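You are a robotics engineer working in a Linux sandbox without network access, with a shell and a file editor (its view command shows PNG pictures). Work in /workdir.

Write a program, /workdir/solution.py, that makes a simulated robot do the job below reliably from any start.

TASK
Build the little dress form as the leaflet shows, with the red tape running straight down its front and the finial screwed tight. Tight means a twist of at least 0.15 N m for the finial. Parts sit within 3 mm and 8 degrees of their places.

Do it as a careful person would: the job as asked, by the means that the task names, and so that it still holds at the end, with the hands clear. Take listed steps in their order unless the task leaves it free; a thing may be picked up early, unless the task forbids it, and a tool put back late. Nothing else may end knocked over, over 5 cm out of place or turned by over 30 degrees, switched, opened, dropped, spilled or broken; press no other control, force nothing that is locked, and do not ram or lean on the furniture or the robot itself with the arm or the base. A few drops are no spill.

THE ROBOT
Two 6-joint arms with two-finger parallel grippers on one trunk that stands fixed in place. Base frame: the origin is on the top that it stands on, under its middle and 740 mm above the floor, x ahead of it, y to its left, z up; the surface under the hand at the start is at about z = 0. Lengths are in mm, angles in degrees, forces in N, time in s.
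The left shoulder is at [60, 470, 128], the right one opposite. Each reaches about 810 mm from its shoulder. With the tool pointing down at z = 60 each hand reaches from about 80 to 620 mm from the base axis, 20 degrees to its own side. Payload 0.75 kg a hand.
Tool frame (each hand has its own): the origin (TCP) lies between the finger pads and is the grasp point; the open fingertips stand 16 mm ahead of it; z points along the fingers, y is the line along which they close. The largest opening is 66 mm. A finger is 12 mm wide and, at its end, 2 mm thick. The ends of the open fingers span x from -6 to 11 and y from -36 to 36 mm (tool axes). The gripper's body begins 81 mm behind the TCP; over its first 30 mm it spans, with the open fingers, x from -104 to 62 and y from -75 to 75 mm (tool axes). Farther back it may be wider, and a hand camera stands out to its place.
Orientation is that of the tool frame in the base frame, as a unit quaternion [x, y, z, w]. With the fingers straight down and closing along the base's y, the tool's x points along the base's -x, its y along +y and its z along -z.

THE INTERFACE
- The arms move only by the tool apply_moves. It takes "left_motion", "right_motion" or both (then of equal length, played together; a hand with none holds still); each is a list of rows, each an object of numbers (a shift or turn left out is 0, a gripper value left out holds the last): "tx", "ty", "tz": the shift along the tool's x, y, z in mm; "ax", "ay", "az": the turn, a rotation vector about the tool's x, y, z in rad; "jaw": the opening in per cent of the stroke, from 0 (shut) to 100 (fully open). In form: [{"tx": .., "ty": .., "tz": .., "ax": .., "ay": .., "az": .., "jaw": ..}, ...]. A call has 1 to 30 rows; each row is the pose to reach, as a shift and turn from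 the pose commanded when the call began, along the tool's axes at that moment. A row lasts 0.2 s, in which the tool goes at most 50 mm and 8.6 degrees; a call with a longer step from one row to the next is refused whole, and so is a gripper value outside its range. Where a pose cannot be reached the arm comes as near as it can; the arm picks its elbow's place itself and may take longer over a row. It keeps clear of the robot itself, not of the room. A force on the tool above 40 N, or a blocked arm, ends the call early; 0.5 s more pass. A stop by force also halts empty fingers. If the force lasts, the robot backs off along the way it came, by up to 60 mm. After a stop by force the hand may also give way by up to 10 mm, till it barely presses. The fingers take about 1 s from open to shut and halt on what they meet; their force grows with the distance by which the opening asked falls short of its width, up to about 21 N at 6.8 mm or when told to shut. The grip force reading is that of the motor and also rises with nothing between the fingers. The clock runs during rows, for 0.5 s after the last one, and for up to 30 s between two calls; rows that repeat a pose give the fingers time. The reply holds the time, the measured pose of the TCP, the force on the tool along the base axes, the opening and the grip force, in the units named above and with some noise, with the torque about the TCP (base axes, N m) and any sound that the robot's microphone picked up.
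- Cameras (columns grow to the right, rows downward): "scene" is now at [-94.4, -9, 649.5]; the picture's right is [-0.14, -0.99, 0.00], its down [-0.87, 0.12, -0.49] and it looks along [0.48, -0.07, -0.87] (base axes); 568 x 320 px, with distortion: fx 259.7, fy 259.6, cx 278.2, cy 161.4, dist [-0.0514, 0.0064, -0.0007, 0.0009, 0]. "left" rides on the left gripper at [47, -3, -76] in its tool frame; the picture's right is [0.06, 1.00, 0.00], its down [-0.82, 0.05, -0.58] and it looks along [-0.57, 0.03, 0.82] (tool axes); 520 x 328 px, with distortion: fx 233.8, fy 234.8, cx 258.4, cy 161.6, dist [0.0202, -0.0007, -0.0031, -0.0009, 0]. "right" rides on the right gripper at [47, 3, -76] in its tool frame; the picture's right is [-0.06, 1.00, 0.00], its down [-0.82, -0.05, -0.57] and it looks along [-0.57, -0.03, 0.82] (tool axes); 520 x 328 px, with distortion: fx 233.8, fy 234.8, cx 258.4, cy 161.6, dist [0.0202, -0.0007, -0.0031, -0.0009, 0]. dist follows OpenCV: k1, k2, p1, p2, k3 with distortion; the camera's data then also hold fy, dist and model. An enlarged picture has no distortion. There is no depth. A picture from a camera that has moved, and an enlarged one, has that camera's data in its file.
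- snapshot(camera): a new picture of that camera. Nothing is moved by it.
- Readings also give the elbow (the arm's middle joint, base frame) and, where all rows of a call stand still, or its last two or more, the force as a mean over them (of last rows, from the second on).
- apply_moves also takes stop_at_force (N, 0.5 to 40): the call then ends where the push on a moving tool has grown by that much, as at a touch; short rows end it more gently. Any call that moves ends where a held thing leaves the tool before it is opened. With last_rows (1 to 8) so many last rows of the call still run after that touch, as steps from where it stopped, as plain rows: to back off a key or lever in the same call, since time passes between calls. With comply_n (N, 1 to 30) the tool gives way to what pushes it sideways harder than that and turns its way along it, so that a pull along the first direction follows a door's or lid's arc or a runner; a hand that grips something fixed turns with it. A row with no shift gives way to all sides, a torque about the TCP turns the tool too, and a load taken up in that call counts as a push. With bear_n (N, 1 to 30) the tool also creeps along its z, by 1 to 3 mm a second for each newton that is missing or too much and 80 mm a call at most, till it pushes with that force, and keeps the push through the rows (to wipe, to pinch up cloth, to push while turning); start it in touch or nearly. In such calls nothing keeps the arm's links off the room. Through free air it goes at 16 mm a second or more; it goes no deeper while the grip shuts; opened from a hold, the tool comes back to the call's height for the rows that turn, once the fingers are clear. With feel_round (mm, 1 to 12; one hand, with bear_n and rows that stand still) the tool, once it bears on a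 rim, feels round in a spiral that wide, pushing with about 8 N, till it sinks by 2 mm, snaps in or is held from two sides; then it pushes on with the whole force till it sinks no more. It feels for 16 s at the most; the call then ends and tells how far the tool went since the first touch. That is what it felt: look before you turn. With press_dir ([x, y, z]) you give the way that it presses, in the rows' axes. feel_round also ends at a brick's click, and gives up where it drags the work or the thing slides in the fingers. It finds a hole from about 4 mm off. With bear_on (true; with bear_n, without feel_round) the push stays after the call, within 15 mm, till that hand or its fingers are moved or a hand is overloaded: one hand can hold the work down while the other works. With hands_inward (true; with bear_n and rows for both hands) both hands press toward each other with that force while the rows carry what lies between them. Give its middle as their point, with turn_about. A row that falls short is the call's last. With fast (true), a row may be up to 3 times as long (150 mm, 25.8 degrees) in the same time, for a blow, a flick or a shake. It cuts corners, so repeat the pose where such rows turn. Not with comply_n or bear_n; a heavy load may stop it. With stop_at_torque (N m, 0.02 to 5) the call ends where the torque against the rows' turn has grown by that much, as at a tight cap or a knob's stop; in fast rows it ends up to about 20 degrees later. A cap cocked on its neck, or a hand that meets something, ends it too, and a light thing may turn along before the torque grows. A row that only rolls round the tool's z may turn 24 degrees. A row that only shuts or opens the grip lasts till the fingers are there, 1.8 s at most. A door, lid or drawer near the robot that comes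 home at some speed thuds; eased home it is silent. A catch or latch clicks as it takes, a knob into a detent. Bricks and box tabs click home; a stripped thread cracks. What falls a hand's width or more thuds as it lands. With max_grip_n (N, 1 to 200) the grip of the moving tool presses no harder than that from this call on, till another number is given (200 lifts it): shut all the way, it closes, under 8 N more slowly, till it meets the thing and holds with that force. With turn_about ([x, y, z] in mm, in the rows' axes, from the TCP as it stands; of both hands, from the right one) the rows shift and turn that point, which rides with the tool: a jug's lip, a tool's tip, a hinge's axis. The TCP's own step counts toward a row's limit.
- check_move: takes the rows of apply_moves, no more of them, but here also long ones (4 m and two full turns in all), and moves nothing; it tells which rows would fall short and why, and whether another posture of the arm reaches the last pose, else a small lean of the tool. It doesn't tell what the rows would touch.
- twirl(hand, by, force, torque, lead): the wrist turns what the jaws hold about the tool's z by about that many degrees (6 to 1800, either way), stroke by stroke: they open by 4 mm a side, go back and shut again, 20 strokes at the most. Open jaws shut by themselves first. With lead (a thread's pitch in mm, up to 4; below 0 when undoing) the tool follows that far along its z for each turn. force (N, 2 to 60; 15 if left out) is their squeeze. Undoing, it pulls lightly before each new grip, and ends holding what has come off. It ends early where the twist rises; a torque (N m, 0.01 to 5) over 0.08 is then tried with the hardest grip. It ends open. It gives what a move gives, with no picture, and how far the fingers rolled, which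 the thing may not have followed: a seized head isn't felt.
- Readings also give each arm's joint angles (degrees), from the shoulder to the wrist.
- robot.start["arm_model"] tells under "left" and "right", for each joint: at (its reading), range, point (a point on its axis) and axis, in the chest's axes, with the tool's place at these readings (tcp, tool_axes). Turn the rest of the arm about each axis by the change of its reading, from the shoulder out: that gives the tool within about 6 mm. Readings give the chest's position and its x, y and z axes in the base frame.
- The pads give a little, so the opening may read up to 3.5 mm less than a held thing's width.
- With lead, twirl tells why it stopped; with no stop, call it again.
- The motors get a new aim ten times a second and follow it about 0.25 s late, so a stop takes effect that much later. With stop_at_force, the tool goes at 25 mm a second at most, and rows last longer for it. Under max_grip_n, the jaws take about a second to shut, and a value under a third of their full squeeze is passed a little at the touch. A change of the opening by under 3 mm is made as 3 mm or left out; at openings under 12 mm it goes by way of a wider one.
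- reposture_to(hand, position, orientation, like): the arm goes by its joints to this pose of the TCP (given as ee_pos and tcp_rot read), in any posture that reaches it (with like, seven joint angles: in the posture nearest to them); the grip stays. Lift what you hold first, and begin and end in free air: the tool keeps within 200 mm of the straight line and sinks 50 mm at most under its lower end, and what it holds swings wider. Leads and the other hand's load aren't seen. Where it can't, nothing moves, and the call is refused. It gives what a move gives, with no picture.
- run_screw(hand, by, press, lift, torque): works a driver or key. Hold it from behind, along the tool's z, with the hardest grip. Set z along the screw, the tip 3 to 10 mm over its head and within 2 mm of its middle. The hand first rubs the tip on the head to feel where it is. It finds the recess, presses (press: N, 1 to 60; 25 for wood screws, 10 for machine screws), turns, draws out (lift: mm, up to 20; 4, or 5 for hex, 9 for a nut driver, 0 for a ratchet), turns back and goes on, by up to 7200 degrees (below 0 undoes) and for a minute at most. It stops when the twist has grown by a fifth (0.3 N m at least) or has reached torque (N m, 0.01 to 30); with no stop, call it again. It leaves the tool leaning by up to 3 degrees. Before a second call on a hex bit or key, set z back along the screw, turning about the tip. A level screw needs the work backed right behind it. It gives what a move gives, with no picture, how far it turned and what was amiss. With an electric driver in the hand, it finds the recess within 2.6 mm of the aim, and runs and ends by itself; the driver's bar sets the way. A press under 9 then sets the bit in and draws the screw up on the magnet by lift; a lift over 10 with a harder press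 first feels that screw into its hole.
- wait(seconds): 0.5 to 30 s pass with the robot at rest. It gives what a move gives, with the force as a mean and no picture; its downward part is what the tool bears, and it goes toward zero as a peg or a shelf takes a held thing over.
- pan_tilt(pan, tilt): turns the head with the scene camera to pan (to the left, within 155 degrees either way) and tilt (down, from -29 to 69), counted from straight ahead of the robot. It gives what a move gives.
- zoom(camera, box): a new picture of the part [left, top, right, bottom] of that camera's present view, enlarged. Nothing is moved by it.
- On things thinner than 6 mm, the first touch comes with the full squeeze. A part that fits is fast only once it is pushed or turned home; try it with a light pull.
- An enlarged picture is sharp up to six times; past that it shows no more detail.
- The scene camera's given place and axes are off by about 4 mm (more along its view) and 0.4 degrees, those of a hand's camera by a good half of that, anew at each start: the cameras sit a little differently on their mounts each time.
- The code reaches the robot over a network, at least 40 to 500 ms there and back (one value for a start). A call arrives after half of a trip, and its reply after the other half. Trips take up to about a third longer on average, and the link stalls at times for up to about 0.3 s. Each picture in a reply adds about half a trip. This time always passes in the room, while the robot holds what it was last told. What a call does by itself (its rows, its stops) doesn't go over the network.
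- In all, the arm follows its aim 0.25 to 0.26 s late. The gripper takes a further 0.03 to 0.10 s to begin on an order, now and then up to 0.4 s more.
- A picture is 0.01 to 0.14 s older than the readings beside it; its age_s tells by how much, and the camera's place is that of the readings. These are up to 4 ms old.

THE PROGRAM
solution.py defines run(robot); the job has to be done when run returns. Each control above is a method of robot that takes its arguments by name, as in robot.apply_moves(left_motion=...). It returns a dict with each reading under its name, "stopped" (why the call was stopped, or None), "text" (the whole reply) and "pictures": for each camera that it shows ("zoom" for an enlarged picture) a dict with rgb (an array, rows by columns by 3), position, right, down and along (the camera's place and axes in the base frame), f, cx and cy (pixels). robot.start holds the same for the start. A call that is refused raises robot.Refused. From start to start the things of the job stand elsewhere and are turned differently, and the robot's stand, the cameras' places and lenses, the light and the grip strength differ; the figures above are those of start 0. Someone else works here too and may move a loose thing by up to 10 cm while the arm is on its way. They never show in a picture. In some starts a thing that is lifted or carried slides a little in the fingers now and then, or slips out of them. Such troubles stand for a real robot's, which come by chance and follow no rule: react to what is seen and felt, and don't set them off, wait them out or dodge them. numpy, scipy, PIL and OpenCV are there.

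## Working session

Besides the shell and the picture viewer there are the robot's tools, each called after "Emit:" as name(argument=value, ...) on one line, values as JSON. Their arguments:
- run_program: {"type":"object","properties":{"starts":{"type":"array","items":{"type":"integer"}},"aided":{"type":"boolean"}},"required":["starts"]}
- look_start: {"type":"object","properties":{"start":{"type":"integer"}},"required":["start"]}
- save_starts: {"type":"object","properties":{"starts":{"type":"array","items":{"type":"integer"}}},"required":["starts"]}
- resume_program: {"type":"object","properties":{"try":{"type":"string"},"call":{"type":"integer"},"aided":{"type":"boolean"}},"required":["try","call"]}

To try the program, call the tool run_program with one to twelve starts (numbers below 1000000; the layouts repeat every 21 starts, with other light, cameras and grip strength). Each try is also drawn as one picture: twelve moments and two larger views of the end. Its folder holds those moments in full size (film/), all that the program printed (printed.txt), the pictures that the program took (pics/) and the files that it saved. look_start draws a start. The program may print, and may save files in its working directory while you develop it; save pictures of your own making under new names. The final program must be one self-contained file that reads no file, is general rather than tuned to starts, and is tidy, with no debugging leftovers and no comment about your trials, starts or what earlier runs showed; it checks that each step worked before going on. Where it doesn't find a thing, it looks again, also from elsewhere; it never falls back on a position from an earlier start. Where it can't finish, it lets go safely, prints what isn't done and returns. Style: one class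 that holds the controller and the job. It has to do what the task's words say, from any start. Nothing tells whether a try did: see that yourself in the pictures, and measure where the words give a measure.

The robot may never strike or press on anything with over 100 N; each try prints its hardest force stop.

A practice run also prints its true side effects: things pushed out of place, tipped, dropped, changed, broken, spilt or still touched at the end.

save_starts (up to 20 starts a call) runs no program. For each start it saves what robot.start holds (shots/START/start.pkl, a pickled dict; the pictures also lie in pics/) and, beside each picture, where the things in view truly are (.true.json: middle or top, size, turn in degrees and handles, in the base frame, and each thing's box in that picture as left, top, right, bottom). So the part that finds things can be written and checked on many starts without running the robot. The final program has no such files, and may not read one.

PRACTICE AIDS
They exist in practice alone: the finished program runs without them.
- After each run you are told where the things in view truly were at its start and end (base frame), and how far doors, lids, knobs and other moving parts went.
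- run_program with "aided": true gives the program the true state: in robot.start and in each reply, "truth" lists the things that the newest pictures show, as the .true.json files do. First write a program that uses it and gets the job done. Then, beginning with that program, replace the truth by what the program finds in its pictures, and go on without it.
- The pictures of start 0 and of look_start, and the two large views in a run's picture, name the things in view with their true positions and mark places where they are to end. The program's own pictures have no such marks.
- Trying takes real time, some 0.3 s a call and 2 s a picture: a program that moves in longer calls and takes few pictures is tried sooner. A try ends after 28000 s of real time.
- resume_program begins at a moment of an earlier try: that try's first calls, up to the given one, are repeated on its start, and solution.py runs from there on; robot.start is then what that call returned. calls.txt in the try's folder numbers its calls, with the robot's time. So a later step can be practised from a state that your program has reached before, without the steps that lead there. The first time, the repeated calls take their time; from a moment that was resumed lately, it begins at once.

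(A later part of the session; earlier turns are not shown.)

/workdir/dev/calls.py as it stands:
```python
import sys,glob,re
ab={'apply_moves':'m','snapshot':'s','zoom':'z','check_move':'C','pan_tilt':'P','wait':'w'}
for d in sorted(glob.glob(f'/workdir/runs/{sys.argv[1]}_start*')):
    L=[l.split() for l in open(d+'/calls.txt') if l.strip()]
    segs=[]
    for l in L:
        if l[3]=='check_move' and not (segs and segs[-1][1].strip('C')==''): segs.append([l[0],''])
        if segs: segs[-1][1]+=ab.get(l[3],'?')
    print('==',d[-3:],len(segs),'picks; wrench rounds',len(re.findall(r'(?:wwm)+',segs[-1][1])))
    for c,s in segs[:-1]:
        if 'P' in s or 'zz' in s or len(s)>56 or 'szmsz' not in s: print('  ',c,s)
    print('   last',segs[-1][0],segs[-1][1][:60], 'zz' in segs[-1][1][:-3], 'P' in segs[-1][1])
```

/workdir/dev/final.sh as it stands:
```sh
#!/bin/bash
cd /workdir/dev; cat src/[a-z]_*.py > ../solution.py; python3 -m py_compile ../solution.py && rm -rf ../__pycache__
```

Emit:
run_program(starts=[523,1006,1027,1048,1069,1090,1111,1132], aided=true)

```text
start 523: the program ran to its end; ended at 143 s after 70 calls; force stops 0; side effects: none; picture: runs/070_start523/film.png
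truly, at the start (base frame, mm): turned column middle [64.0, -281.0, 32.0], turned 46.0 degrees; hem plate middle [189.0, 237.0, 14.0], turned -26.0 degrees; hip section middle [37.0, -160.0, 30.0], turned 82.0 degrees; waist section middle [-152.0, 216.0, 26.0], turned 168.0 degrees; bust section middle [115.0, -88.0, 25.0], turned 95.0 degrees; shoulder section middle [204.0, 418.0, 33.0], turned 157.0 degrees; neck piece middle [232.0, 322.0, 9.0], turned -111.0 degrees; neck cap middle [310.0, -76.0, 5.0], turned 65.0 degrees; finial middle [184.0, -369.0, 15.0], turned 75.0 degrees; iron foot middle [120.0, 50.0, 17.0], turned 90.0 degrees
truly, at the end (base frame, mm): turned column middle [64.0, -281.0, 32.0], turned 46.0 degrees; hem plate middle [189.0, 237.0, 14.0], turned -26.0 degrees; hip section middle [37.0, -160.0, 30.0], turned 82.0 degrees; waist section middle [-152.0, 216.0, 26.0], turned 168.0 degrees; bust section middle [115.0, -88.0, 25.0], turned 95.0 degrees; shoulder section middle [204.0, 418.0, 33.0], turned 157.0 degrees; neck piece middle [232.0, 322.0, 9.0], turned -111.0 degrees; neck cap middle [310.0, -76.0, 5.0], turned 65.0 degrees; iron foot middle [120.0, 50.0, 17.0], turned 90.0 degrees; leaflet middle [-189.0, -128.0, 133.0], turned 90.0 degrees

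start 1006: the program ran to its end; ended at 125 s after 60 calls; force stops 0; side effects: none; picture: runs/070_start1006/film.png
truly, at the start (base frame, mm): turned column middle [64.0, -281.0, 32.0], turned 46.0 degrees; hem plate middle [190.0, 237.0, 14.0], turned -26.0 degrees; hip section middle [37.0, -160.0, 30.0], turned 82.0 degrees; waist section middle [-152.0, 216.0, 26.0], turned 168.0 degrees; bust section middle [115.0, -88.0, 25.0], turned 95.0 degrees; shoulder section middle [204.0, 418.0, 33.0], turned 157.0 degrees; neck piece middle [232.0, 321.0, 9.0], turned -111.0 degrees; neck cap middle [310.0, -76.0, 5.0], turned 65.0 degrees; finial middle [184.0, -369.0, 15.0], turned 75.0 degrees
truly, at the end (base frame, mm): turned column middle [64.0, -281.0, 32.0], turned 46.0 degrees; hem plate middle [190.0, 237.0, 14.0], turned -26.0 degrees; hip section middle [-1.0, -194.0, 30.0], turned 76.0 degrees; waist section middle [-152.0, 216.0, 26.0], turned 168.0 degrees; bust section middle [115.0, -88.0, 25.0], turned 95.0 degrees; shoulder section middle [204.0, 418.0, 33.0], turned 157.0 degrees; neck piece middle [232.0, 321.0, 9.0], turned -111.0 degrees; neck cap middle [310.0, -76.0, 5.0], turned 65.0 degrees; finial middle [184.0, -369.0, 15.0], turned 75.0 degrees; iron foot middle [120.0, 50.0, 17.0], turned 90.0 degrees; leaflet middle [-189.0, -128.0, 133.0], turned 90.0 degrees

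start 1027: the program ran to its end; ended at 155 s after 80 calls; force stops 0; side effects: none; picture: runs/070_start1027/film.png
truly, at the start (base frame, mm): turned column middle [64.0, -281.0, 32.0], turned 46.0 degrees; hem plate middle [189.0, 237.0, 14.0], turned -26.0 degrees; hip section middle [37.0, -160.0, 30.0], turned 82.0 degrees; waist section middle [-152.0, 216.0, 26.0], turned 168.0 degrees; bust section middle [115.0, -88.0, 25.0], turned 95.0 degrees; shoulder section middle [204.0, 418.0, 33.0], turned 157.0 degrees; neck piece middle [232.0, 322.0, 9.0], turned -111.0 degrees; neck cap middle [310.0, -76.0, 5.0], turned 65.0 degrees; finial middle [184.0, -369.0, 15.0], turned 75.0 degrees; iron foot middle [120.0, 50.0, 17.0], turned 90.0 degrees
truly, at the end (base frame, mm): turned column middle [64.0, -281.0, 32.0], turned 46.0 degrees; hem plate middle [189.0, 237.0, 14.0], turned -26.0 degrees; hip section middle [37.0, -160.0, 30.0], turned 82.0 degrees; waist section middle [-152.0, 216.0, 26.0], turned 168.0 degrees; bust section middle [115.0, -88.0, 25.0], turned 95.0 degrees; shoulder section middle [204.0, 418.0, 33.0], turned 157.0 degrees; neck piece middle [232.0, 322.0, 9.0], turned -111.0 degrees; neck cap middle [310.0, -76.0, 5.0], turned 65.0 degrees; finial middle [184.0, -369.0, 15.0], turned 75.0 degrees; iron foot middle [120.0, 50.0, 17.0], turned 90.0 degrees; leaflet middle [-189.0, -128.0, 133.0], turned 90.0 degrees

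start 1048: the program ran to its end; ended at 146 s after 69 calls; force stops 0; side effects: none; picture: runs/070_start1048/film.png
truly, at the start (base frame, mm): turned column middle [64.0, -281.0, 32.0], turned 46.0 degrees; hem plate middle [189.0, 237.0, 14.0], turned -26.0 degrees; hip section middle [37.0, -160.0, 30.0], turned 82.0 degrees; waist section middle [-152.0, 216.0, 26.0], turned 168.0 degrees; bust section middle [115.0, -88.0, 25.0], turned 95.0 degrees; shoulder section middle [204.0, 418.0, 33.0], turned 157.0 degrees; neck piece middle [232.0, 322.0, 9.0], turned -111.0 degrees; neck cap middle [310.0, -76.0, 5.0], turned 65.0 degrees; finial middle [184.0, -369.0, 15.0], turned 75.0 degrees; iron foot middle [120.0, 50.0, 17.0], turned 90.0 degrees
truly, at the end (base frame, mm): turned column middle [64.0, -281.0, 32.0], turned 46.0 degrees; hem plate middle [189.0, 237.0, 14.0], turned -26.0 degrees; hip section middle [37.0, -160.0, 30.0], turned 82.0 degrees; waist section middle [-152.0, 216.0, 26.0], turned 168.0 degrees; bust section middle [115.0, -88.0, 25.0], turned 95.0 degrees; shoulder section middle [204.0, 418.0, 33.0], turned 157.0 degrees; neck piece middle [232.0, 322.0, 9.0], turned -111.0 degrees; neck cap middle [310.0, -76.0, 5.0], turned 65.0 degrees; iron foot middle [120.0, 50.0, 17.0], turned 90.0 degrees; leaflet middle [-189.0, -128.0, 133.0], turned 90.0 degrees

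start 1069: the program ran to its end; ended at 126 s after 61 calls; force stops 0; side effects: none; picture: runs/070_start1069/film.png
truly, at the start (base frame, mm): turned column middle [64.0, -281.0, 32.0], turned 46.0 degrees; hem plate middle [189.0, 237.0, 14.0], turned -26.0 degrees; hip section middle [37.0, -160.0, 30.0], turned 82.0 degrees; waist section middle [-152.0, 216.0, 26.0], turned 168.0 degrees; bust section middle [115.0, -88.0, 25.0], turned 95.0 degrees; shoulder section middle [204.0, 418.0, 33.0], turned 157.0 degrees; neck piece middle [232.0, 322.0, 9.0], turned -111.0 degrees; neck cap middle [310.0, -76.0, 5.0], turned 65.0 degrees; finial middle [184.0, -369.0, 15.0], turned 75.0 degrees
truly, at the end (base frame, mm): turned column middle [64.0, -281.0, 32.0], turned 46.0 degrees; hem plate middle [189.0, 237.0, 14.0], turned -26.0 degrees; hip section middle [37.0, -160.0, 30.0], turned 82.0 degrees; waist section middle [-152.0, 216.0, 26.0], turned 168.0 degrees; bust section middle [115.0, -88.0, 25.0], turned 95.0 degrees; shoulder section middle [204.0, 418.0, 33.0], turned 157.0 degrees; neck piece middle [232.0, 322.0, 9.0], turned -111.0 degrees; neck cap middle [310.0, -76.0, 5.0], turned 65.0 degrees; iron foot middle [120.0, 50.0, 17.0], turned 90.0 degrees; leaflet middle [-189.0, -128.0, 133.0], turned 90.0 degrees

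start 1090: the program ran to its end; ended at 136 s after 59 calls; force stops 0; side effects: none; picture: runs/070_start1090/film.png
truly, at the start (base frame, mm): turned column middle [64.0, -281.0, 32.0], turned 46.0 degrees; hem plate middle [190.0, 237.0, 14.0], turned -26.0 degrees; hip section middle [37.0, -160.0, 30.0], turned 82.0 degrees; waist section middle [-152.0, 216.0, 26.0], turned 168.0 degrees; bust section middle [115.0, -88.0, 25.0], turned 95.0 degrees; shoulder section middle [204.0, 418.0, 33.0], turned 157.0 degrees; neck piece middle [232.0, 321.0, 9.0], turned -111.0 degrees; neck cap middle [310.0, -76.0, 5.0], turned 65.0 degrees; finial middle [184.0, -369.0, 15.0], turned 75.0 degrees
truly, at the end (base frame, mm): turned column middle [64.0, -281.0, 32.0], turned 46.0 degrees; hem plate middle [190.0, 237.0, 14.0], turned -26.0 degrees; hip section middle [37.0, -160.0, 30.0], turned 82.0 degrees; waist section middle [-152.0, 216.0, 26.0], turned 168.0 degrees; bust section middle [115.0, -88.0, 25.0], turned 95.0 degrees; shoulder section middle [204.0, 418.0, 33.0], turned 157.0 degrees; neck piece middle [232.0, 321.0, 9.0], turned -111.0 degrees; neck cap middle [310.0, -76.0, 5.0], turned 65.0 degrees; iron foot middle [120.0, 50.0, 17.0], turned 90.0 degrees; leaflet middle [-189.0, -128.0, 133.0], turned 90.0 degrees

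start 1111: the program ran to its end; ended at 121 s after 59 calls; force stops 0; side effects: none; picture: runs/070_start1111/film.png
truly, at the start (base frame, mm): turned column middle [64.0, -281.0, 32.0], turned 46.0 degrees; hem plate middle [189.0, 237.0, 14.0], turned -26.0 degrees; hip section middle [37.0, -160.0, 30.0], turned 82.0 degrees; waist section middle [-152.0, 216.0, 26.0], turned 168.0 degrees; bust section middle [115.0, -88.0, 25.0], turned 95.0 degrees; shoulder section middle [204.0, 418.0, 33.0], turned 157.0 degrees; neck piece middle [232.0, 322.0, 9.0], turned -111.0 degrees; neck cap middle [310.0, -76.0, 5.0], turned 65.0 degrees; finial middle [184.0, -369.0, 15.0], turned 75.0 degrees
truly, at the end (base frame, mm): turned column middle [64.0, -281.0, 32.0], turned 46.0 degrees; hem plate middle [189.0, 237.0, 14.0], turned -26.0 degrees; hip section middle [37.0, -160.0, 30.0], turned 82.0 degrees; waist section middle [-152.0, 216.0, 26.0], turned 168.0 degrees; bust section middle [115.0, -88.0, 25.0], turned 95.0 degrees; shoulder section middle [204.0, 418.0, 33.0], turned 157.0 degrees; neck piece middle [232.0, 322.0, 9.0], turned -111.0 degrees; neck cap middle [310.0, -76.0, 5.0], turned 65.0 degrees; iron foot middle [120.0, 50.0, 17.0], turned 90.0 degrees; leaflet middle [-189.0, -128.0, 133.0], turned 90.0 degrees

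start 1132: the program ran to its end; ended at 154 s after 61 calls; force stops 0; side effects: none; picture: runs/070_start1132/film.png
truly, at the start (base frame, mm): turned column middle [64.0, -281.0, 32.0], turned 46.0 degrees; hem plate middle [189.0, 237.0, 14.0], turned -26.0 degrees; hip section middle [37.0, -160.0, 30.0], turned 82.0 degrees; waist section middle [-152.0, 216.0, 26.0], turned 168.0 degrees; bust section middle [115.0, -88.0, 25.0], turned 95.0 degrees; shoulder section middle [204.0, 418.0, 33.0], turned 157.0 degrees; neck piece middle [232.0, 322.0, 9.0], turned -111.0 degrees; neck cap middle [310.0, -76.0, 5.0], turned 65.0 degrees; finial middle [184.0, -369.0, 15.0], turned 75.0 degrees
truly, at the end (base frame, mm): turned column middle [64.0, -281.0, 32.0], turned 46.0 degrees; hem plate middle [189.0, 237.0, 14.0], turned -26.0 degrees; hip section middle [37.0, -160.0, 30.0], turned 82.0 degrees; waist section middle [-152.0, 216.0, 26.0], turned 168.0 degrees; bust section middle [115.0, -88.0, 25.0], turned 95.0 degrees; shoulder section middle [204.0, 418.0, 33.0], turned 157.0 degrees; neck piece middle [232.0, 322.0, 9.0], turned -111.0 degrees; neck cap middle [310.0, -76.0, 5.0], turned 65.0 degrees; finial middle [184.0, -369.0, 15.0], turned 75.0 degrees; iron foot middle [120.0, 50.0, 17.0], turned 90.0 degrees; leaflet middle [-189.0, -128.0, 133.0], turned 90.0 degrees
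```

```bash
cd /workdir/runs; for d in 070_*; do echo "== $d $(grep -c identify $d/log.txt) ids; $(grep STACK $d/log.txt)"; grep -A1 '\] adopt' $d/log.txt | grep identify | awk '{for(i=1;i<=NF;i++) if($i ~ /:/){printf "%s ",$i;break}}'; echo; grep SETBACK $d/log.txt; grep EST $d/log.txt | sed 's/.*EST//' | tr -d '\n' | tr -s ' '; echo; done
```

```text
== 070_start1006 17 ids; [60] STACK ['foot'] [ 1.   -0.01 -0.  ]
neck:0.75/1.0 hem:0.86/1.0 finial:0.81/1.0 bust:0.88/1.0 column:0.87/1.0 hip:0.85/1.0 waist:0.93/1.0 cap:0.87/1.0 shoulder:0.76/1.0 foot:0.77/1.0 
 neck [-1.7 -1.4 0. ] -69 0.0 hem [-1.4 -1.4 -0.5] 0 0.0 finial [-3.2 -1.6 -0.5] -75 0.0 bust [-2. -2. -0.5] -1 0.0 column [-1.6 -2.1 -0.5] 0 0.1 hip [36.3 32.3 -0.5] 5 0.2 waist [-0.5 -1.2 -0.5] 0 0.1 cap [-1.5 -1.8 -0.5] -65 0.0 shoulder [ 0.6 -3.3 0. ] 0 0.1 foot [-1.6 -1.6 -0.4] 0 0.1
== 070_start1027 29 ids; [80] STACK ['foot'] [ 1.   -0.01 -0.  ]
neck:0.80/1.0 hem:0.92/1.0 finial:0.83/1.0 bust:0.90/1.0 column:0.89/1.0 hip:0.88/1.0 cap:0.86/1.0 shoulder:0.77/1.0 foot:0.70/1.0 waist:0.91/1.0 
 neck [-2.9 -3.2 -0.1] -69 0.0 hem [-1.7 -2.3 -0.5] 0 0.1 finial [-2.6 -3.3 -0.5] -75 0.0 bust [-2.5 -3.1 -0.5] -1 0.0 column [-2.1 -3.2 -0.5] 0 0.1 hip [-2.2 -3.2 -0.6] 0 0.2 cap [-1.7 -2.6 -0.5] -65 0.0 shoulder [-1.6 -2.9 0. ] 0 0.1 foot [-2.5 -2.8 -0.3] 0 0.1 waist [-2.8 -2.4 -0.6] 0 0.1
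== 070_start1048 25 ids; [69] STACK ['foot'] [ 1. -0. -0.]
cap:0.77/1.0 neck:0.77/1.0 hem:0.87/1.0 finial:0.78/1.0 bust:0.87/1.0 column:0.88/1.0 waist:0.92/1.0 hip:0.90/1.0 shoulder:0.81/1.0 foot:0.71/1.0 
 cap [ 2.5 -3.1 -0.4] -66 0.0 neck [ 1. -3.3 -0.1] -69 0.1 hem [ 2.3 -2.6 -0.5] 0 0.1 finial [ 1.7 -4.8 -0.5] -75 0.0 bust [ 1.4 -3.6 -0.5] 0 0.1 column [ 1.9 -4.5 -0.5] 0 0.1 waist [ 1.6 -3.2 -0.5] 0 0.1 hip [ 1.5 -4. -0.6] 0 0.2 shoulder [ 1.5 -3.6 0.1] 0 0.1 foot [ 1.6 -3.2 -0.3] 0 0.0
== 070_start1069 18 ids; [61] STACK ['foot'] [ 1.   -0.01 -0.  ]
neck:0.88/1.0 hem:0.90/1.0 finial:0.81/1.0 bust:0.90/1.0 column:0.83/1.0 hip:0.92/1.0 waist:0.91/1.0 shoulder:0.80/1.0 cap:0.86/1.0 foot:0.70/1.0 
 neck [ 1.3 -1.9 0. ] -69 0.0 hem [ 2.5 -0.8 -0.5] 0 0.1 finial [-0.2 -1.8 -0.5] -75 0.0 bust [ 0.8 -1.1 -0.5] -1 0.1 column [ 0.4 -1.5 -0.5] 0 0.1 hip [ 0.6 -0.9 -0.5] -1 0.2 waist [ 1.9 0.1 -0.5] 0 0.1 shoulder [ 3.3 -1.9 0. ] 0 0.1 cap [ 1.4 -1.3 -0.5] -65 0.0 foot [ 1.3 -0.9 -0.3] 0 0.1
== 070_start1090 14 ids; [59] STACK ['foot'] [ 1.   -0.01 -0.  ]
neck:0.79/1.0 hem:0.89/1.0 finial:0.87/1.0 bust:0.89/1.0 column:0.91/1.0 hip:0.87/1.0 waist:0.91/1.0 cap:0.88/1.0 shoulder:0.81/1.0 foot:0.78/1.0 
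 neck [-1.2 -1. 0. ] -69 0.0 hem [-0.9 -0.5 -0.5] 0 0.0 finial [-1. -0.8 -0.5] -75 0.0 bust [-0.8 -0.4 -0.5] 0 0.1 column [-0.5 -0.9 -0.5] 0 0.1 hip [-0.6 -0.4 -0.5] -1 0.2 waist [-0.5 -0.4 -0.5] 0 0.1 cap [-0.3 0. -0.5] -65 0.0 shoulder [ 0.2 -2.3 -0.1] 0 0.1 foot [-0.6 -0.2 -0.3] 0 0.1
== 070_start1111 14 ids; [59] STACK ['foot'] [ 1.   -0.02 -0.  ]
neck:0.81/1.0 finial:0.85/1.0 bust:0.88/1.0 column:0.88/1.0 hip:0.83/1.0 waist:0.91/1.0 hem:0.91/1.0 cap:0.89/1.0 shoulder:0.79/1.0 foot:0.78/1.0 
 neck [ 0. -4.9 0. ] -69 0.1 finial [-2.2 -3.3 -0.5] -75 0.0 bust [-0.7 -2.7 -0.5] -1 0.1 column [-1.2 -2.9 -0.5] 0 0.1 hip [-0.8 -2.2 -0.5] 0 0.1 waist [ 0.5 -1.4 -0.5] 0 0.2 hem [ 1.3 -3.2 -0.6] 0 0.1 cap [-0.1 -3.3 -0.5] -65 0.1 shoulder [ 1.8 -5.1 0. ] 0 0.1 foot [ 0. -2.6 -0.3] 0 0.1
== 070_start1132 16 ids; [61] STACK ['foot'] [ 1. -0. -0.]
neck:0.81/1.0 bust:0.87/1.0 column:0.91/1.0 waist:0.92/1.0 finial:0.81/1.0 cap:0.84/1.0 hem:0.89/1.0 hip:0.88/1.0 shoulder:0.81/1.0 foot:0.75/1.0 
 neck [ 0.2 -2.9 0. ] -69 0.0 bust [ 0.3 -2.3 -0.5] 0 0.1 column [ 0.7 -2.3 -0.5] 0 0.1 waist [ 0.2 -2. -0.5] 0 0.1 finial [ 0. -2.9 -0.5] -76 0.0 cap [ 1.1 -2. -0.5] -65 0.0 hem [ 1.2 -1.9 -0.6] 0 0.0 hip [ 0.5 -2.4 -0.6] 0 0.2 shoulder [ 1.2 -3. 0. ] 0 0.1 foot [ 0.5 -2.1 -0.2] 0 0.1
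== 070_start523 25 ids; [70] STACK ['foot'] [ 1.   -0.01 -0.  ]
cap:0.82/1.0 neck:0.80/1.0 hem:0.90/1.0 finial:0.90/1.0 bust:0.88/1.0 hip:0.94/1.0 waist:0.88/1.0 column:0.85/1.0 shoulder:0.79/1.0 foot:0.65/1.0 
 cap [ 1.4 -4.4 -0.5] -65 0.0 neck [ 3.5 -4.9 -0.1] -69 0.0 hem [ 4.3 -3.3 -0.6] 0 0.1 finial [-1.5 -4.6 -0.5] -75 0.0 bust [ 0.8 -3.2 -0.4] -1 0.1 hip [ 0.2 -2.5 -0.4] -1 0.1 waist [ 2.3 -0.5 -0.5] -1 0.2 column [-0.5 -3.6 -0.5] 0 0.1 shoulder [ 5.8 -4.6 0.1] 0 0.1 foot [ 2. -3.1 -0.4] 0 0.1
```

```bash
cd /workdir/dev; ./final.sh; md5sum ../solution.py; awk 'length>120' ../solution.py | wc -l; python -m pyflakes ../solution.py 2>&1 | head
```

```text
b1709484e6f1534b828636b720d6d288  ../solution.py
0
python3.13: No module named pyflakes
```

Emit:
run_program(starts=[640,641,642,643,644,645,646,647,648,649,650])

```text
start 640: the program ran to its end; ended at 1426 s after 718 calls; force stops 0; side effects: none; picture: runs/071_start640/film.png
truly, at the start (base frame, mm): turned column middle [280.0, 226.0, 32.0], turned 126.0 degrees; hem plate middle [123.0, -326.0, 14.0], turned -44.0 degrees; hip section middle [150.0, 295.0, 30.0], turned 4.0 degrees; waist section middle [59.0, -122.0, 26.0], turned 134.0 degrees; bust section middle [184.0, 190.0, 25.0], turned -109.0 degrees; shoulder section middle [273.0, -76.0, 33.0], turned -99.0 degrees; neck piece middle [169.0, -107.0, 9.0], turned -99.0 degrees; neck cap middle [44.0, 318.0, 5.0], turned -66.0 degrees; finial middle [265.0, 418.0, 15.0], turned -86.0 degrees; leaflet middle [446.0, 210.0, 133.0], turned -84.0 degrees; iron foot middle [180.0, 50.0, 17.0], turned -90.0 degrees
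truly, at the end (base frame, mm): turned column middle [180.0, 50.0, 54.0], turned 92.0 degrees; hem plate middle [180.0, 50.0, 88.0], turned -87.0 degrees; hip section middle [182.0, 50.0, 120.0], turned -89.0 degrees; waist section middle [180.0, 50.0, 164.0], turned -91.0 degrees; bust section middle [177.0, 51.0, 202.0], turned -91.0 degrees; shoulder section middle [179.0, 50.0, 249.0], turned -90.0 degrees; neck piece middle [179.0, 50.0, 256.0], turned -158.0 degrees; neck cap middle [179.0, 51.0, 269.0], turned 161.0 degrees; finial middle [179.0, 50.0, 288.0], turned 89.0 degrees; leaflet middle [446.0, 210.0, 133.0], turned -84.0 degrees
The dress form is built, its finial tightened with 0.24 N m.

start 641: the program ran to its end; ended at 952 s after 608 calls; force stops 0; side effects: none; picture: runs/071_start641/film.png
truly, at the start (base frame, mm): turned column middle [278.0, -24.0, 32.0], turned -168.0 degrees; hem plate middle [188.0, -204.0, 14.0], turned -120.0 degrees; hip section middle [19.0, 303.0, 30.0], turned 2.0 degrees; waist section middle [213.0, -89.0, 26.0], turned 175.0 degrees; bust section middle [365.0, 94.0, 25.0], turned -61.0 degrees; shoulder section middle [370.0, -90.0, 33.0], turned 28.0 degrees; neck piece middle [87.0, -235.0, 9.0], turned -133.0 degrees; neck cap middle [112.0, 354.0, 5.0], turned 48.0 degrees; finial middle [309.0, 379.0, 15.0], turned 21.0 degrees; leaflet middle [443.0, 417.0, 133.0], turned -90.0 degrees; iron foot middle [180.0, 100.0, 17.0], turned -90.0 degrees
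truly, at the end (base frame, mm): turned column middle [180.0, 100.0, 54.0], turned -88.0 degrees; hem plate middle [180.0, 100.0, 88.0], turned -85.0 degrees; hip section middle [182.0, 100.0, 120.0], turned -87.0 degrees; waist section middle [181.0, 100.0, 164.0], turned -89.0 degrees; bust section middle [178.0, 100.0, 202.0], turned -89.0 degrees; shoulder section middle [180.0, 100.0, 249.0], turned -89.0 degrees; neck piece middle [182.0, 100.0, 256.0], turned 77.0 degrees; neck cap middle [181.0, 99.0, 269.0], turned -26.0 degrees; finial middle [181.0, 100.0, 288.0], turned 113.0 degrees; leaflet middle [443.0, 417.0, 133.0], turned -90.0 degrees
The dress form is built, its finial tightened with 0.23 N m.

start 642: the program ran to its end; ended at 1082 s after 615 calls; force stops 0; side effects: none; picture: runs/071_start642/film.png
truly, at the start (base frame, mm): turned column middle [137.0, 330.0, 32.0], turned -140.0 degrees; hem plate middle [174.0, -370.0, 14.0], turned -1.0 degrees; hip section middle [134.0, 186.0, 30.0], turned -16.0 degrees; waist section middle [65.0, -285.0, 26.0], turned -147.0 degrees; bust section middle [202.0, 96.0, 25.0], turned 162.0 degrees; shoulder section middle [236.0, -223.0, 33.0], turned -134.0 degrees; neck piece middle [66.0, -128.0, 9.0], turned 13.0 degrees; neck cap middle [10.0, 113.0, 5.0], turned -137.0 degrees; finial middle [43.0, 290.0, 15.0], turned -40.0 degrees; leaflet middle [489.0, 156.0, 133.0], turned -89.0 degrees
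truly, at the end (base frame, mm): turned column middle [180.0, -50.0, 54.0], turned 92.0 degrees; hem plate middle [180.0, -50.0, 88.0], turned -85.0 degrees; hip section middle [182.0, -50.0, 120.0], turned -87.0 degrees; waist section middle [180.0, -50.0, 164.0], turned -89.0 degrees; bust section middle [177.0, -50.0, 202.0], turned -90.0 degrees; shoulder section middle [179.0, -50.0, 249.0], turned -90.0 degrees; neck piece middle [179.0, -50.0, 256.0], turned -6.0 degrees; neck cap middle [179.0, -50.0, 269.0], turned -46.0 degrees; finial middle [179.0, -50.0, 288.0], turned -150.0 degrees; leaflet middle [489.0, 156.0, 133.0], turned -89.0 degrees
The dress form is built, its finial tightened with 0.19 N m.

start 643: the program ran to its end; ended at 1362 s after 846 calls; force stops 0; side effects: none; picture: runs/071_start643/film.png
truly, at the start (base frame, mm): turned column middle [260.0, 275.0, 32.0], turned 3.0 degrees; hem plate middle [259.0, -257.0, 14.0], turned -80.0 degrees; hip section middle [63.0, 290.0, 30.0], turned 84.0 degrees; waist section middle [109.0, -318.0, 26.0], turned -100.0 degrees; bust section middle [287.0, 143.0, 25.0], turned -63.0 degrees; shoulder section middle [243.0, -427.0, 33.0], turned 95.0 degrees; neck piece middle [374.0, -54.0, 9.0], turned -148.0 degrees; neck cap middle [247.0, 390.0, 5.0], turned 32.0 degrees; finial middle [111.0, 121.0, 15.0], turned 37.0 degrees; leaflet middle [498.0, 211.0, 133.0], turned -88.0 degrees
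truly, at the end (base frame, mm): turned column middle [180.0, -50.0, 54.0], turned -88.0 degrees; hem plate middle [180.0, -50.0, 88.0], turned -85.0 degrees; hip section middle [182.0, -50.0, 120.0], turned -88.0 degrees; waist section middle [181.0, -50.0, 164.0], turned -90.0 degrees; bust section middle [177.0, -50.0, 202.0], turned -91.0 degrees; shoulder section middle [179.0, -50.0, 249.0], turned -90.0 degrees; neck piece middle [180.0, -50.0, 256.0], turned 104.0 degrees; neck cap middle [180.0, -50.0, 269.0], turned -127.0 degrees; finial middle [180.0, -50.0, 288.0], turned 73.0 degrees; leaflet middle [498.0, 211.0, 133.0], turned -88.0 degrees
The dress form is built, its finial tightened with 0.23 N m.

start 644: the program ran to its end; ended at 1141 s after 706 calls; force stops 0; side effects: none; picture: runs/071_start644/film.png
truly, at the start (base frame, mm): turned column middle [31.0, 308.0, 32.0], turned -26.0 degrees; hem plate middle [255.0, -285.0, 14.0], turned 138.0 degrees; hip section middle [43.0, 167.0, 30.0], turned 37.0 degrees; waist section middle [18.0, -229.0, 26.0], turned 21.0 degrees; bust section middle [326.0, -149.0, 25.0], turned -179.0 degrees; shoulder section middle [364.0, -294.0, 33.0], turned -83.0 degrees; neck piece middle [64.0, -81.0, 9.0], turned 53.0 degrees; neck cap middle [236.0, 140.0, 5.0], turned -170.0 degrees; finial middle [181.0, 285.0, 15.0], turned 78.0 degrees; leaflet middle [469.0, 173.0, 133.0], turned -99.0 degrees
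truly, at the end (base frame, mm): turned column middle [180.0, -50.0, 54.0], turned -88.0 degrees; hem plate middle [180.0, -50.0, 88.0], turned 95.0 degrees; hip section middle [182.0, -50.0, 120.0], turned -87.0 degrees; waist section middle [180.0, -50.0, 164.0], turned -90.0 degrees; bust section middle [177.0, -50.0, 202.0], turned -91.0 degrees; shoulder section middle [179.0, -50.0, 249.0], turned -91.0 degrees; neck piece middle [180.0, -50.0, 256.0], turned 53.0 degrees; neck cap middle [180.0, -50.0, 269.0], turned -110.0 degrees; finial middle [180.0, -50.0, 288.0], turned -19.0 degrees; leaflet middle [469.0, 173.0, 133.0], turned -99.0 degrees
The dress form is built, its finial tightened with 0.22 N m.

start 645: the program ran to its end; ended at 1048 s after 631 calls; force stops 0; side effects: none; picture: runs/071_start645/film.png
truly, at the start (base frame, mm): turned column middle [223.0, 371.0, 32.0], turned 23.0 degrees; hem plate middle [38.0, -244.0, 14.0], turned 33.0 degrees; hip section middle [245.0, 220.0, 30.0], turned -57.0 degrees; waist section middle [289.0, -121.0, 26.0], turned -94.0 degrees; bust section middle [15.0, 285.0, 25.0], turned -3.0 degrees; shoulder section middle [31.0, -109.0, 33.0], turned -131.0 degrees; neck piece middle [277.0, 26.0, 9.0], turned 40.0 degrees; neck cap middle [246.0, 472.0, 5.0], turned -164.0 degrees; finial middle [97.0, 277.0, 15.0], turned -108.0 degrees; leaflet middle [470.0, 237.0, 133.0], turned -89.0 degrees; iron foot middle [180.0, 50.0, 17.0], turned -90.0 degrees
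truly, at the end (base frame, mm): turned column middle [180.0, 50.0, 54.0], turned 92.0 degrees; hem plate middle [180.0, 50.0, 88.0], turned 95.0 degrees; hip section middle [182.0, 50.0, 120.0], turned -87.0 degrees; waist section middle [181.0, 50.0, 164.0], turned -89.0 degrees; bust section middle [178.0, 50.0, 202.0], turned -89.0 degrees; shoulder section middle [180.0, 51.0, 249.0], turned -89.0 degrees; neck piece middle [180.0, 50.0, 256.0], turned -141.0 degrees; neck cap middle [180.0, 51.0, 269.0], turned 135.0 degrees; finial middle [181.0, 51.0, 288.0], turned 113.0 degrees; leaflet middle [470.0, 237.0, 133.0], turned -89.0 degrees
The dress form is built, its finial tightened with 0.21 N m.

start 646: the program ran to its end; ended at 1010 s after 632 calls; force stops 0; side effects: none; picture: runs/071_start646/film.png
truly, at the start (base frame, mm): turned column middle [47.0, 266.0, 32.0], turned 131.0 degrees; hem plate middle [19.0, -139.0, 14.0], turned -144.0 degrees; hip section middle [238.0, 79.0, 30.0], turned -91.0 degrees; waist section middle [46.0, -243.0, 26.0], turned 94.0 degrees; bust section middle [206.0, 274.0, 25.0], turned -9.0 degrees; shoulder section middle [194.0, -130.0, 33.0], turned -145.0 degrees; neck piece middle [111.0, 5.0, 9.0], turned 148.0 degrees; neck cap middle [-73.0, 194.0, 5.0], turned -123.0 degrees; finial middle [126.0, 307.0, 15.0], turned -73.0 degrees; leaflet middle [446.0, 280.0, 133.0], turned -86.0 degrees
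truly, at the end (base frame, mm): turned column middle [130.0, 100.0, 54.0], turned 91.0 degrees; hem plate middle [130.0, 101.0, 88.0], turned 93.0 degrees; hip section middle [132.0, 101.0, 120.0], turned -90.0 degrees; waist section middle [131.0, 101.0, 164.0], turned -92.0 degrees; bust section middle [128.0, 101.0, 202.0], turned -92.0 degrees; shoulder section middle [130.0, 101.0, 249.0], turned -91.0 degrees; neck piece middle [131.0, 101.0, 256.0], turned 121.0 degrees; neck cap middle [131.0, 101.0, 269.0], turned 74.0 degrees; finial middle [131.0, 101.0, 288.0], turned -122.0 degrees; leaflet middle [446.0, 280.0, 133.0], turned -86.0 degrees
The dress form is built, its finial tightened with 0.20 N m.

start 647: the program ran to its end; ended at 1212 s after 692 calls; force stops 0; side effects: none; picture: runs/071_start647/film.png
truly, at the start (base frame, mm): turned column middle [44.0, -96.0, 32.0], turned 90.0 degrees; hem plate middle [74.0, -297.0, 14.0], turned 150.0 degrees; hip section middle [237.0, 181.0, 30.0], turned 107.0 degrees; waist section middle [237.0, -216.0, 26.0], turned 4.0 degrees; bust section middle [303.0, -19.0, 25.0], turned -106.0 degrees; shoulder section middle [345.0, -161.0, 33.0], turned -49.0 degrees; neck piece middle [75.0, -28.0, 9.0], turned 3.0 degrees; neck cap middle [158.0, 172.0, 5.0], turned 160.0 degrees; finial middle [106.0, 267.0, 15.0], turned 139.0 degrees; leaflet middle [481.0, 145.0, 133.0], turned -83.0 degrees; iron foot middle [180.0, -50.0, 17.0], turned -90.0 degrees
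truly, at the end (base frame, mm): turned column middle [180.0, -50.0, 54.0], turned 90.0 degrees; hem plate middle [180.0, -51.0, 88.0], turned -89.0 degrees; hip section middle [182.0, -51.0, 120.0], turned -92.0 degrees; waist section middle [180.0, -51.0, 164.0], turned -93.0 degrees; bust section middle [177.0, -51.0, 202.0], turned -91.0 degrees; shoulder section middle [179.0, -51.0, 249.0], turned -89.0 degrees; neck piece middle [180.0, -51.0, 256.0], turned -101.0 degrees; neck cap middle [180.0, -50.0, 269.0], turned -169.0 degrees; finial middle [180.0, -51.0, 288.0], turned 56.0 degrees; leaflet middle [481.0, 145.0, 133.0], turned -83.0 degrees
The dress form is built, its finial tightened with 0.22 N m.

start 648: the program ran to its end; ended at 1113 s after 636 calls; force stops 0; side effects: none; picture: runs/071_start648/film.png
truly, at the start (base frame, mm): turned column middle [32.0, 162.0, 32.0], turned -170.0 degrees; hem plate middle [73.0, -240.0, 14.0], turned -74.0 degrees; hip section middle [297.0, 178.0, 30.0], turned 77.0 degrees; waist section middle [343.0, -238.0, 26.0], turned 155.0 degrees; bust section middle [126.0, 80.0, 25.0], turned 118.0 degrees; shoulder section middle [196.0, -450.0, 33.0], turned -70.0 degrees; neck piece middle [226.0, -214.0, 9.0], turned 167.0 degrees; neck cap middle [248.0, 265.0, 5.0], turned 39.0 degrees; finial middle [84.0, 184.0, 15.0], turned 79.0 degrees; iron foot middle [180.0, -50.0, 17.0], turned -90.0 degrees; leaflet middle [497.0, 163.0, 133.0], turned -86.0 degrees
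truly, at the end (base frame, mm): turned column middle [180.0, -50.0, 54.0], turned 92.0 degrees; hem plate middle [180.0, -50.0, 88.0], turned 95.0 degrees; hip section middle [182.0, -50.0, 120.0], turned -87.0 degrees; waist section middle [181.0, -50.0, 164.0], turned -89.0 degrees; bust section middle [177.0, -50.0, 202.0], turned -90.0 degrees; shoulder section middle [179.0, -50.0, 249.0], turned -92.0 degrees; neck piece middle [180.0, -50.0, 256.0], turned 150.0 degrees; neck cap middle [180.0, -50.0, 269.0], turned 98.0 degrees; finial middle [180.0, -50.0, 288.0], turned 72.0 degrees; leaflet middle [497.0, 163.0, 133.0], turned -86.0 degrees
The dress form is built, its finial tightened with 0.23 N m.

start 649: the program ran to its end; ended at 1055 s after 634 calls; force stops 0; side effects: none; picture: runs/071_start649/film.png
truly, at the start (base frame, mm): turned column middle [64.0, -281.0, 32.0], turned 46.0 degrees; hem plate middle [190.0, 237.0, 14.0], turned -26.0 degrees; hip section middle [37.0, -160.0, 30.0], turned 82.0 degrees; waist section middle [-152.0, 216.0, 26.0], turned 168.0 degrees; bust section middle [115.0, -88.0, 25.0], turned 95.0 degrees; shoulder section middle [204.0, 418.0, 33.0], turned 157.0 degrees; neck piece middle [232.0, 321.0, 9.0], turned -111.0 degrees; neck cap middle [310.0, -76.0, 5.0], turned 65.0 degrees; finial middle [184.0, -369.0, 15.0], turned 75.0 degrees
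truly, at the end (base frame, mm): hem plate middle [120.0, 50.0, 88.0], turned 93.0 degrees; hip section middle [119.0, 50.0, 120.0], turned 91.0 degrees; waist section middle [120.0, 50.0, 164.0], turned 89.0 degrees; bust section middle [123.0, 50.0, 202.0], turned 88.0 degrees; shoulder section middle [121.0, 50.0, 249.0], turned 90.0 degrees; neck piece middle [121.0, 50.0, 256.0], turned 159.0 degrees; neck cap middle [120.0, 50.0, 269.0], turned 109.0 degrees; finial middle [120.0, 50.0, 288.0], turned -74.0 degrees
The dress form is built, its finial tightened with 0.21 N m.

start 650: the program ran to its end; ended at 991 s after 652 calls; force stops 0; side effects: none; picture: runs/071_start650/film.png
truly, at the start (base frame, mm): turned column middle [207.0, 377.0, 32.0], turned 46.0 degrees; hem plate middle [175.0, -317.0, 14.0], turned 177.0 degrees; hip section middle [304.0, 269.0, 30.0], turned 61.0 degrees; waist section middle [90.0, -108.0, 26.0], turned -85.0 degrees; bust section middle [41.0, 163.0, 25.0], turned -9.0 degrees; shoulder section middle [367.0, -13.0, 33.0], turned 96.0 degrees; neck piece middle [255.0, -57.0, 9.0], turned -106.0 degrees; neck cap middle [369.0, 88.0, 5.0], turned 156.0 degrees; finial middle [131.0, 302.0, 15.0], turned 3.0 degrees; iron foot middle [180.0, 50.0, 17.0], turned -90.0 degrees; leaflet middle [510.0, 286.0, 133.0], turned -88.0 degrees
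truly, at the end (base frame, mm): turned column middle [180.0, 50.0, 54.0], turned 92.0 degrees; hem plate middle [180.0, 50.0, 88.0], turned -85.0 degrees; hip section middle [182.0, 50.0, 120.0], turned -86.0 degrees; waist section middle [181.0, 50.0, 164.0], turned -88.0 degrees; bust section middle [177.0, 50.0, 202.0], turned -90.0 degrees; shoulder section middle [180.0, 50.0, 249.0], turned -91.0 degrees; neck piece middle [180.0, 50.0, 256.0], turned -16.0 degrees; neck cap middle [181.0, 49.0, 269.0], turned 21.0 degrees; finial middle [180.0, 50.0, 288.0], turned 24.0 degrees; leaflet middle [510.0, 286.0, 133.0], turned -88.0 degrees
The dress form is built, its finial tightened with 0.23 N m.
```

```bash
cd /workdir; md5sum solution.py; cp solution.py dev/final_071.py; rm -rf dev/src_old10; cp -r dev/src dev/src_old10; ls runs | tail -3; python dev/calls.py 071 | cut -c1-170
```

```text
b1709484e6f1534b828636b720d6d288  solution.py
071_start650
sim_start0
sim_start3
== 640 9 picks; wrench rounds 2
   270 Cmmsmsmsmmmmmmmmsmmszmszmmmmmmmmmmszmszmmmmmmmmmszmmmmmmmmmmmsmmmmms
   last 436 Cmmsmsmsmmmmmmsmmszmszmmmmmmmmmmmmmmmsmmszmmmsmmmmmmmmsmmmmm False False
== 641 9 picks; wrench rounds 1
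   last 405 Cmmsmsmsmmmmmmsmmszmszmmmmmmmmmmmmmmmsmmszmmmsmmmmmmmsmmmmmm False False
== 642 9 picks; wrench rounds 1
   last 411 Cmmsmsmsmmmmmmsmmszmszmmmmmmmmmmmmmmsmmmmszmmmsmmmmmmmmsmmmm False False
== 643 9 picks; wrench rounds 5
   181 Cmsmsmsmmmmmmsmmszmszmmmmmmmmmmszmszmszmmmmmmmmmmmmsmmmmmsmm
   last 421 Cmmsmsmsmmmmmmmmsmmszmszmmmmmmmmmmmmmmmsmmszmmmsmmmmmmmsmmmm False False
== 644 11 picks; wrench rounds 2
   230 CmmsmsmmzzzzzzzPszzszzz
   253 Cmmsmsmsmmmzzzzzzzmszzzzmszzzzzzmzszmmsm
   last 472 Cmmsmsmsmmmmmmsmmszmszmmmmmmmmmmmmmmmsmmmmmszmmmsmmmmmmmmsmm False False
== 645 9 picks; wrench rounds 1
   last 412 Cmmsmsmsmmmmmmsmmmszmszmmmmmmmmmmmmmmsmmszmmmsmmmmmmmmsmmmmm False False
== 646 10 picks; wrench rounds 1
   184 Cmsmsmsmmmmmmsmmsmmmmmmmmmmmsm
   last 439 Cmmsmsmsmmmmmmsmmszmszmmmmmmmmmmmmmmmsmmszmmmsmmmmmmmsmmmmmm False False
== 647 10 picks; wrench rounds 1
   57 Cmsmsmsmmmmmmsmmsmmmmmmmmmms
   last 433 Cmsmsmsmmmmmmsmmszmszmmmmmmmmmmmmmmmsmmmmmszmmmsmmmmmmmsmmmm False False
== 648 9 picks; wrench rounds 1
   227 Cmmsmsmsmmmmmmmsmmmszmszmmmmmmmmszmmmmmmmmmmmmsmmmmmsmmmmmzzzzzzms
   last 432 Cmmsmsmsmmmmmmsmmszmszmmmmmmmmmmmmmmmsmmmszmmmsmmmmmmmsmmmmm False False
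== 649 10 picks; wrench rounds 1
   99 CmmsmsmsmmmmmmsmmmmmmmmzzzzzzzzzzPszzsz
   last 444 Cmsmsmsmmmmmmsmmmszmszmmmmmmmmmmmmmmmsmmmmmmszmmmsmmmmmmmsmm False False
== 650 10 picks; wrench rounds 1
   222 CmmsmmzzzzzzzPszzsz
   241 Cmmsmsmsmmmmmmsmmmszmszmszmmmmmmmmmmszmmmmmmmmmmmmsmmmmms
   391 Cmmmsmsmsmmmmmmsmmszmszmmmmmmmmmmmsmmszmmmmmmmmmmmmmmmsmmmmms
   last 452 Cmmsmsmsmmmmmmsmmszmszmmmmmmmmmmmmmmsmmszmmmsmmmmmmmmsmmmmmm False False
```

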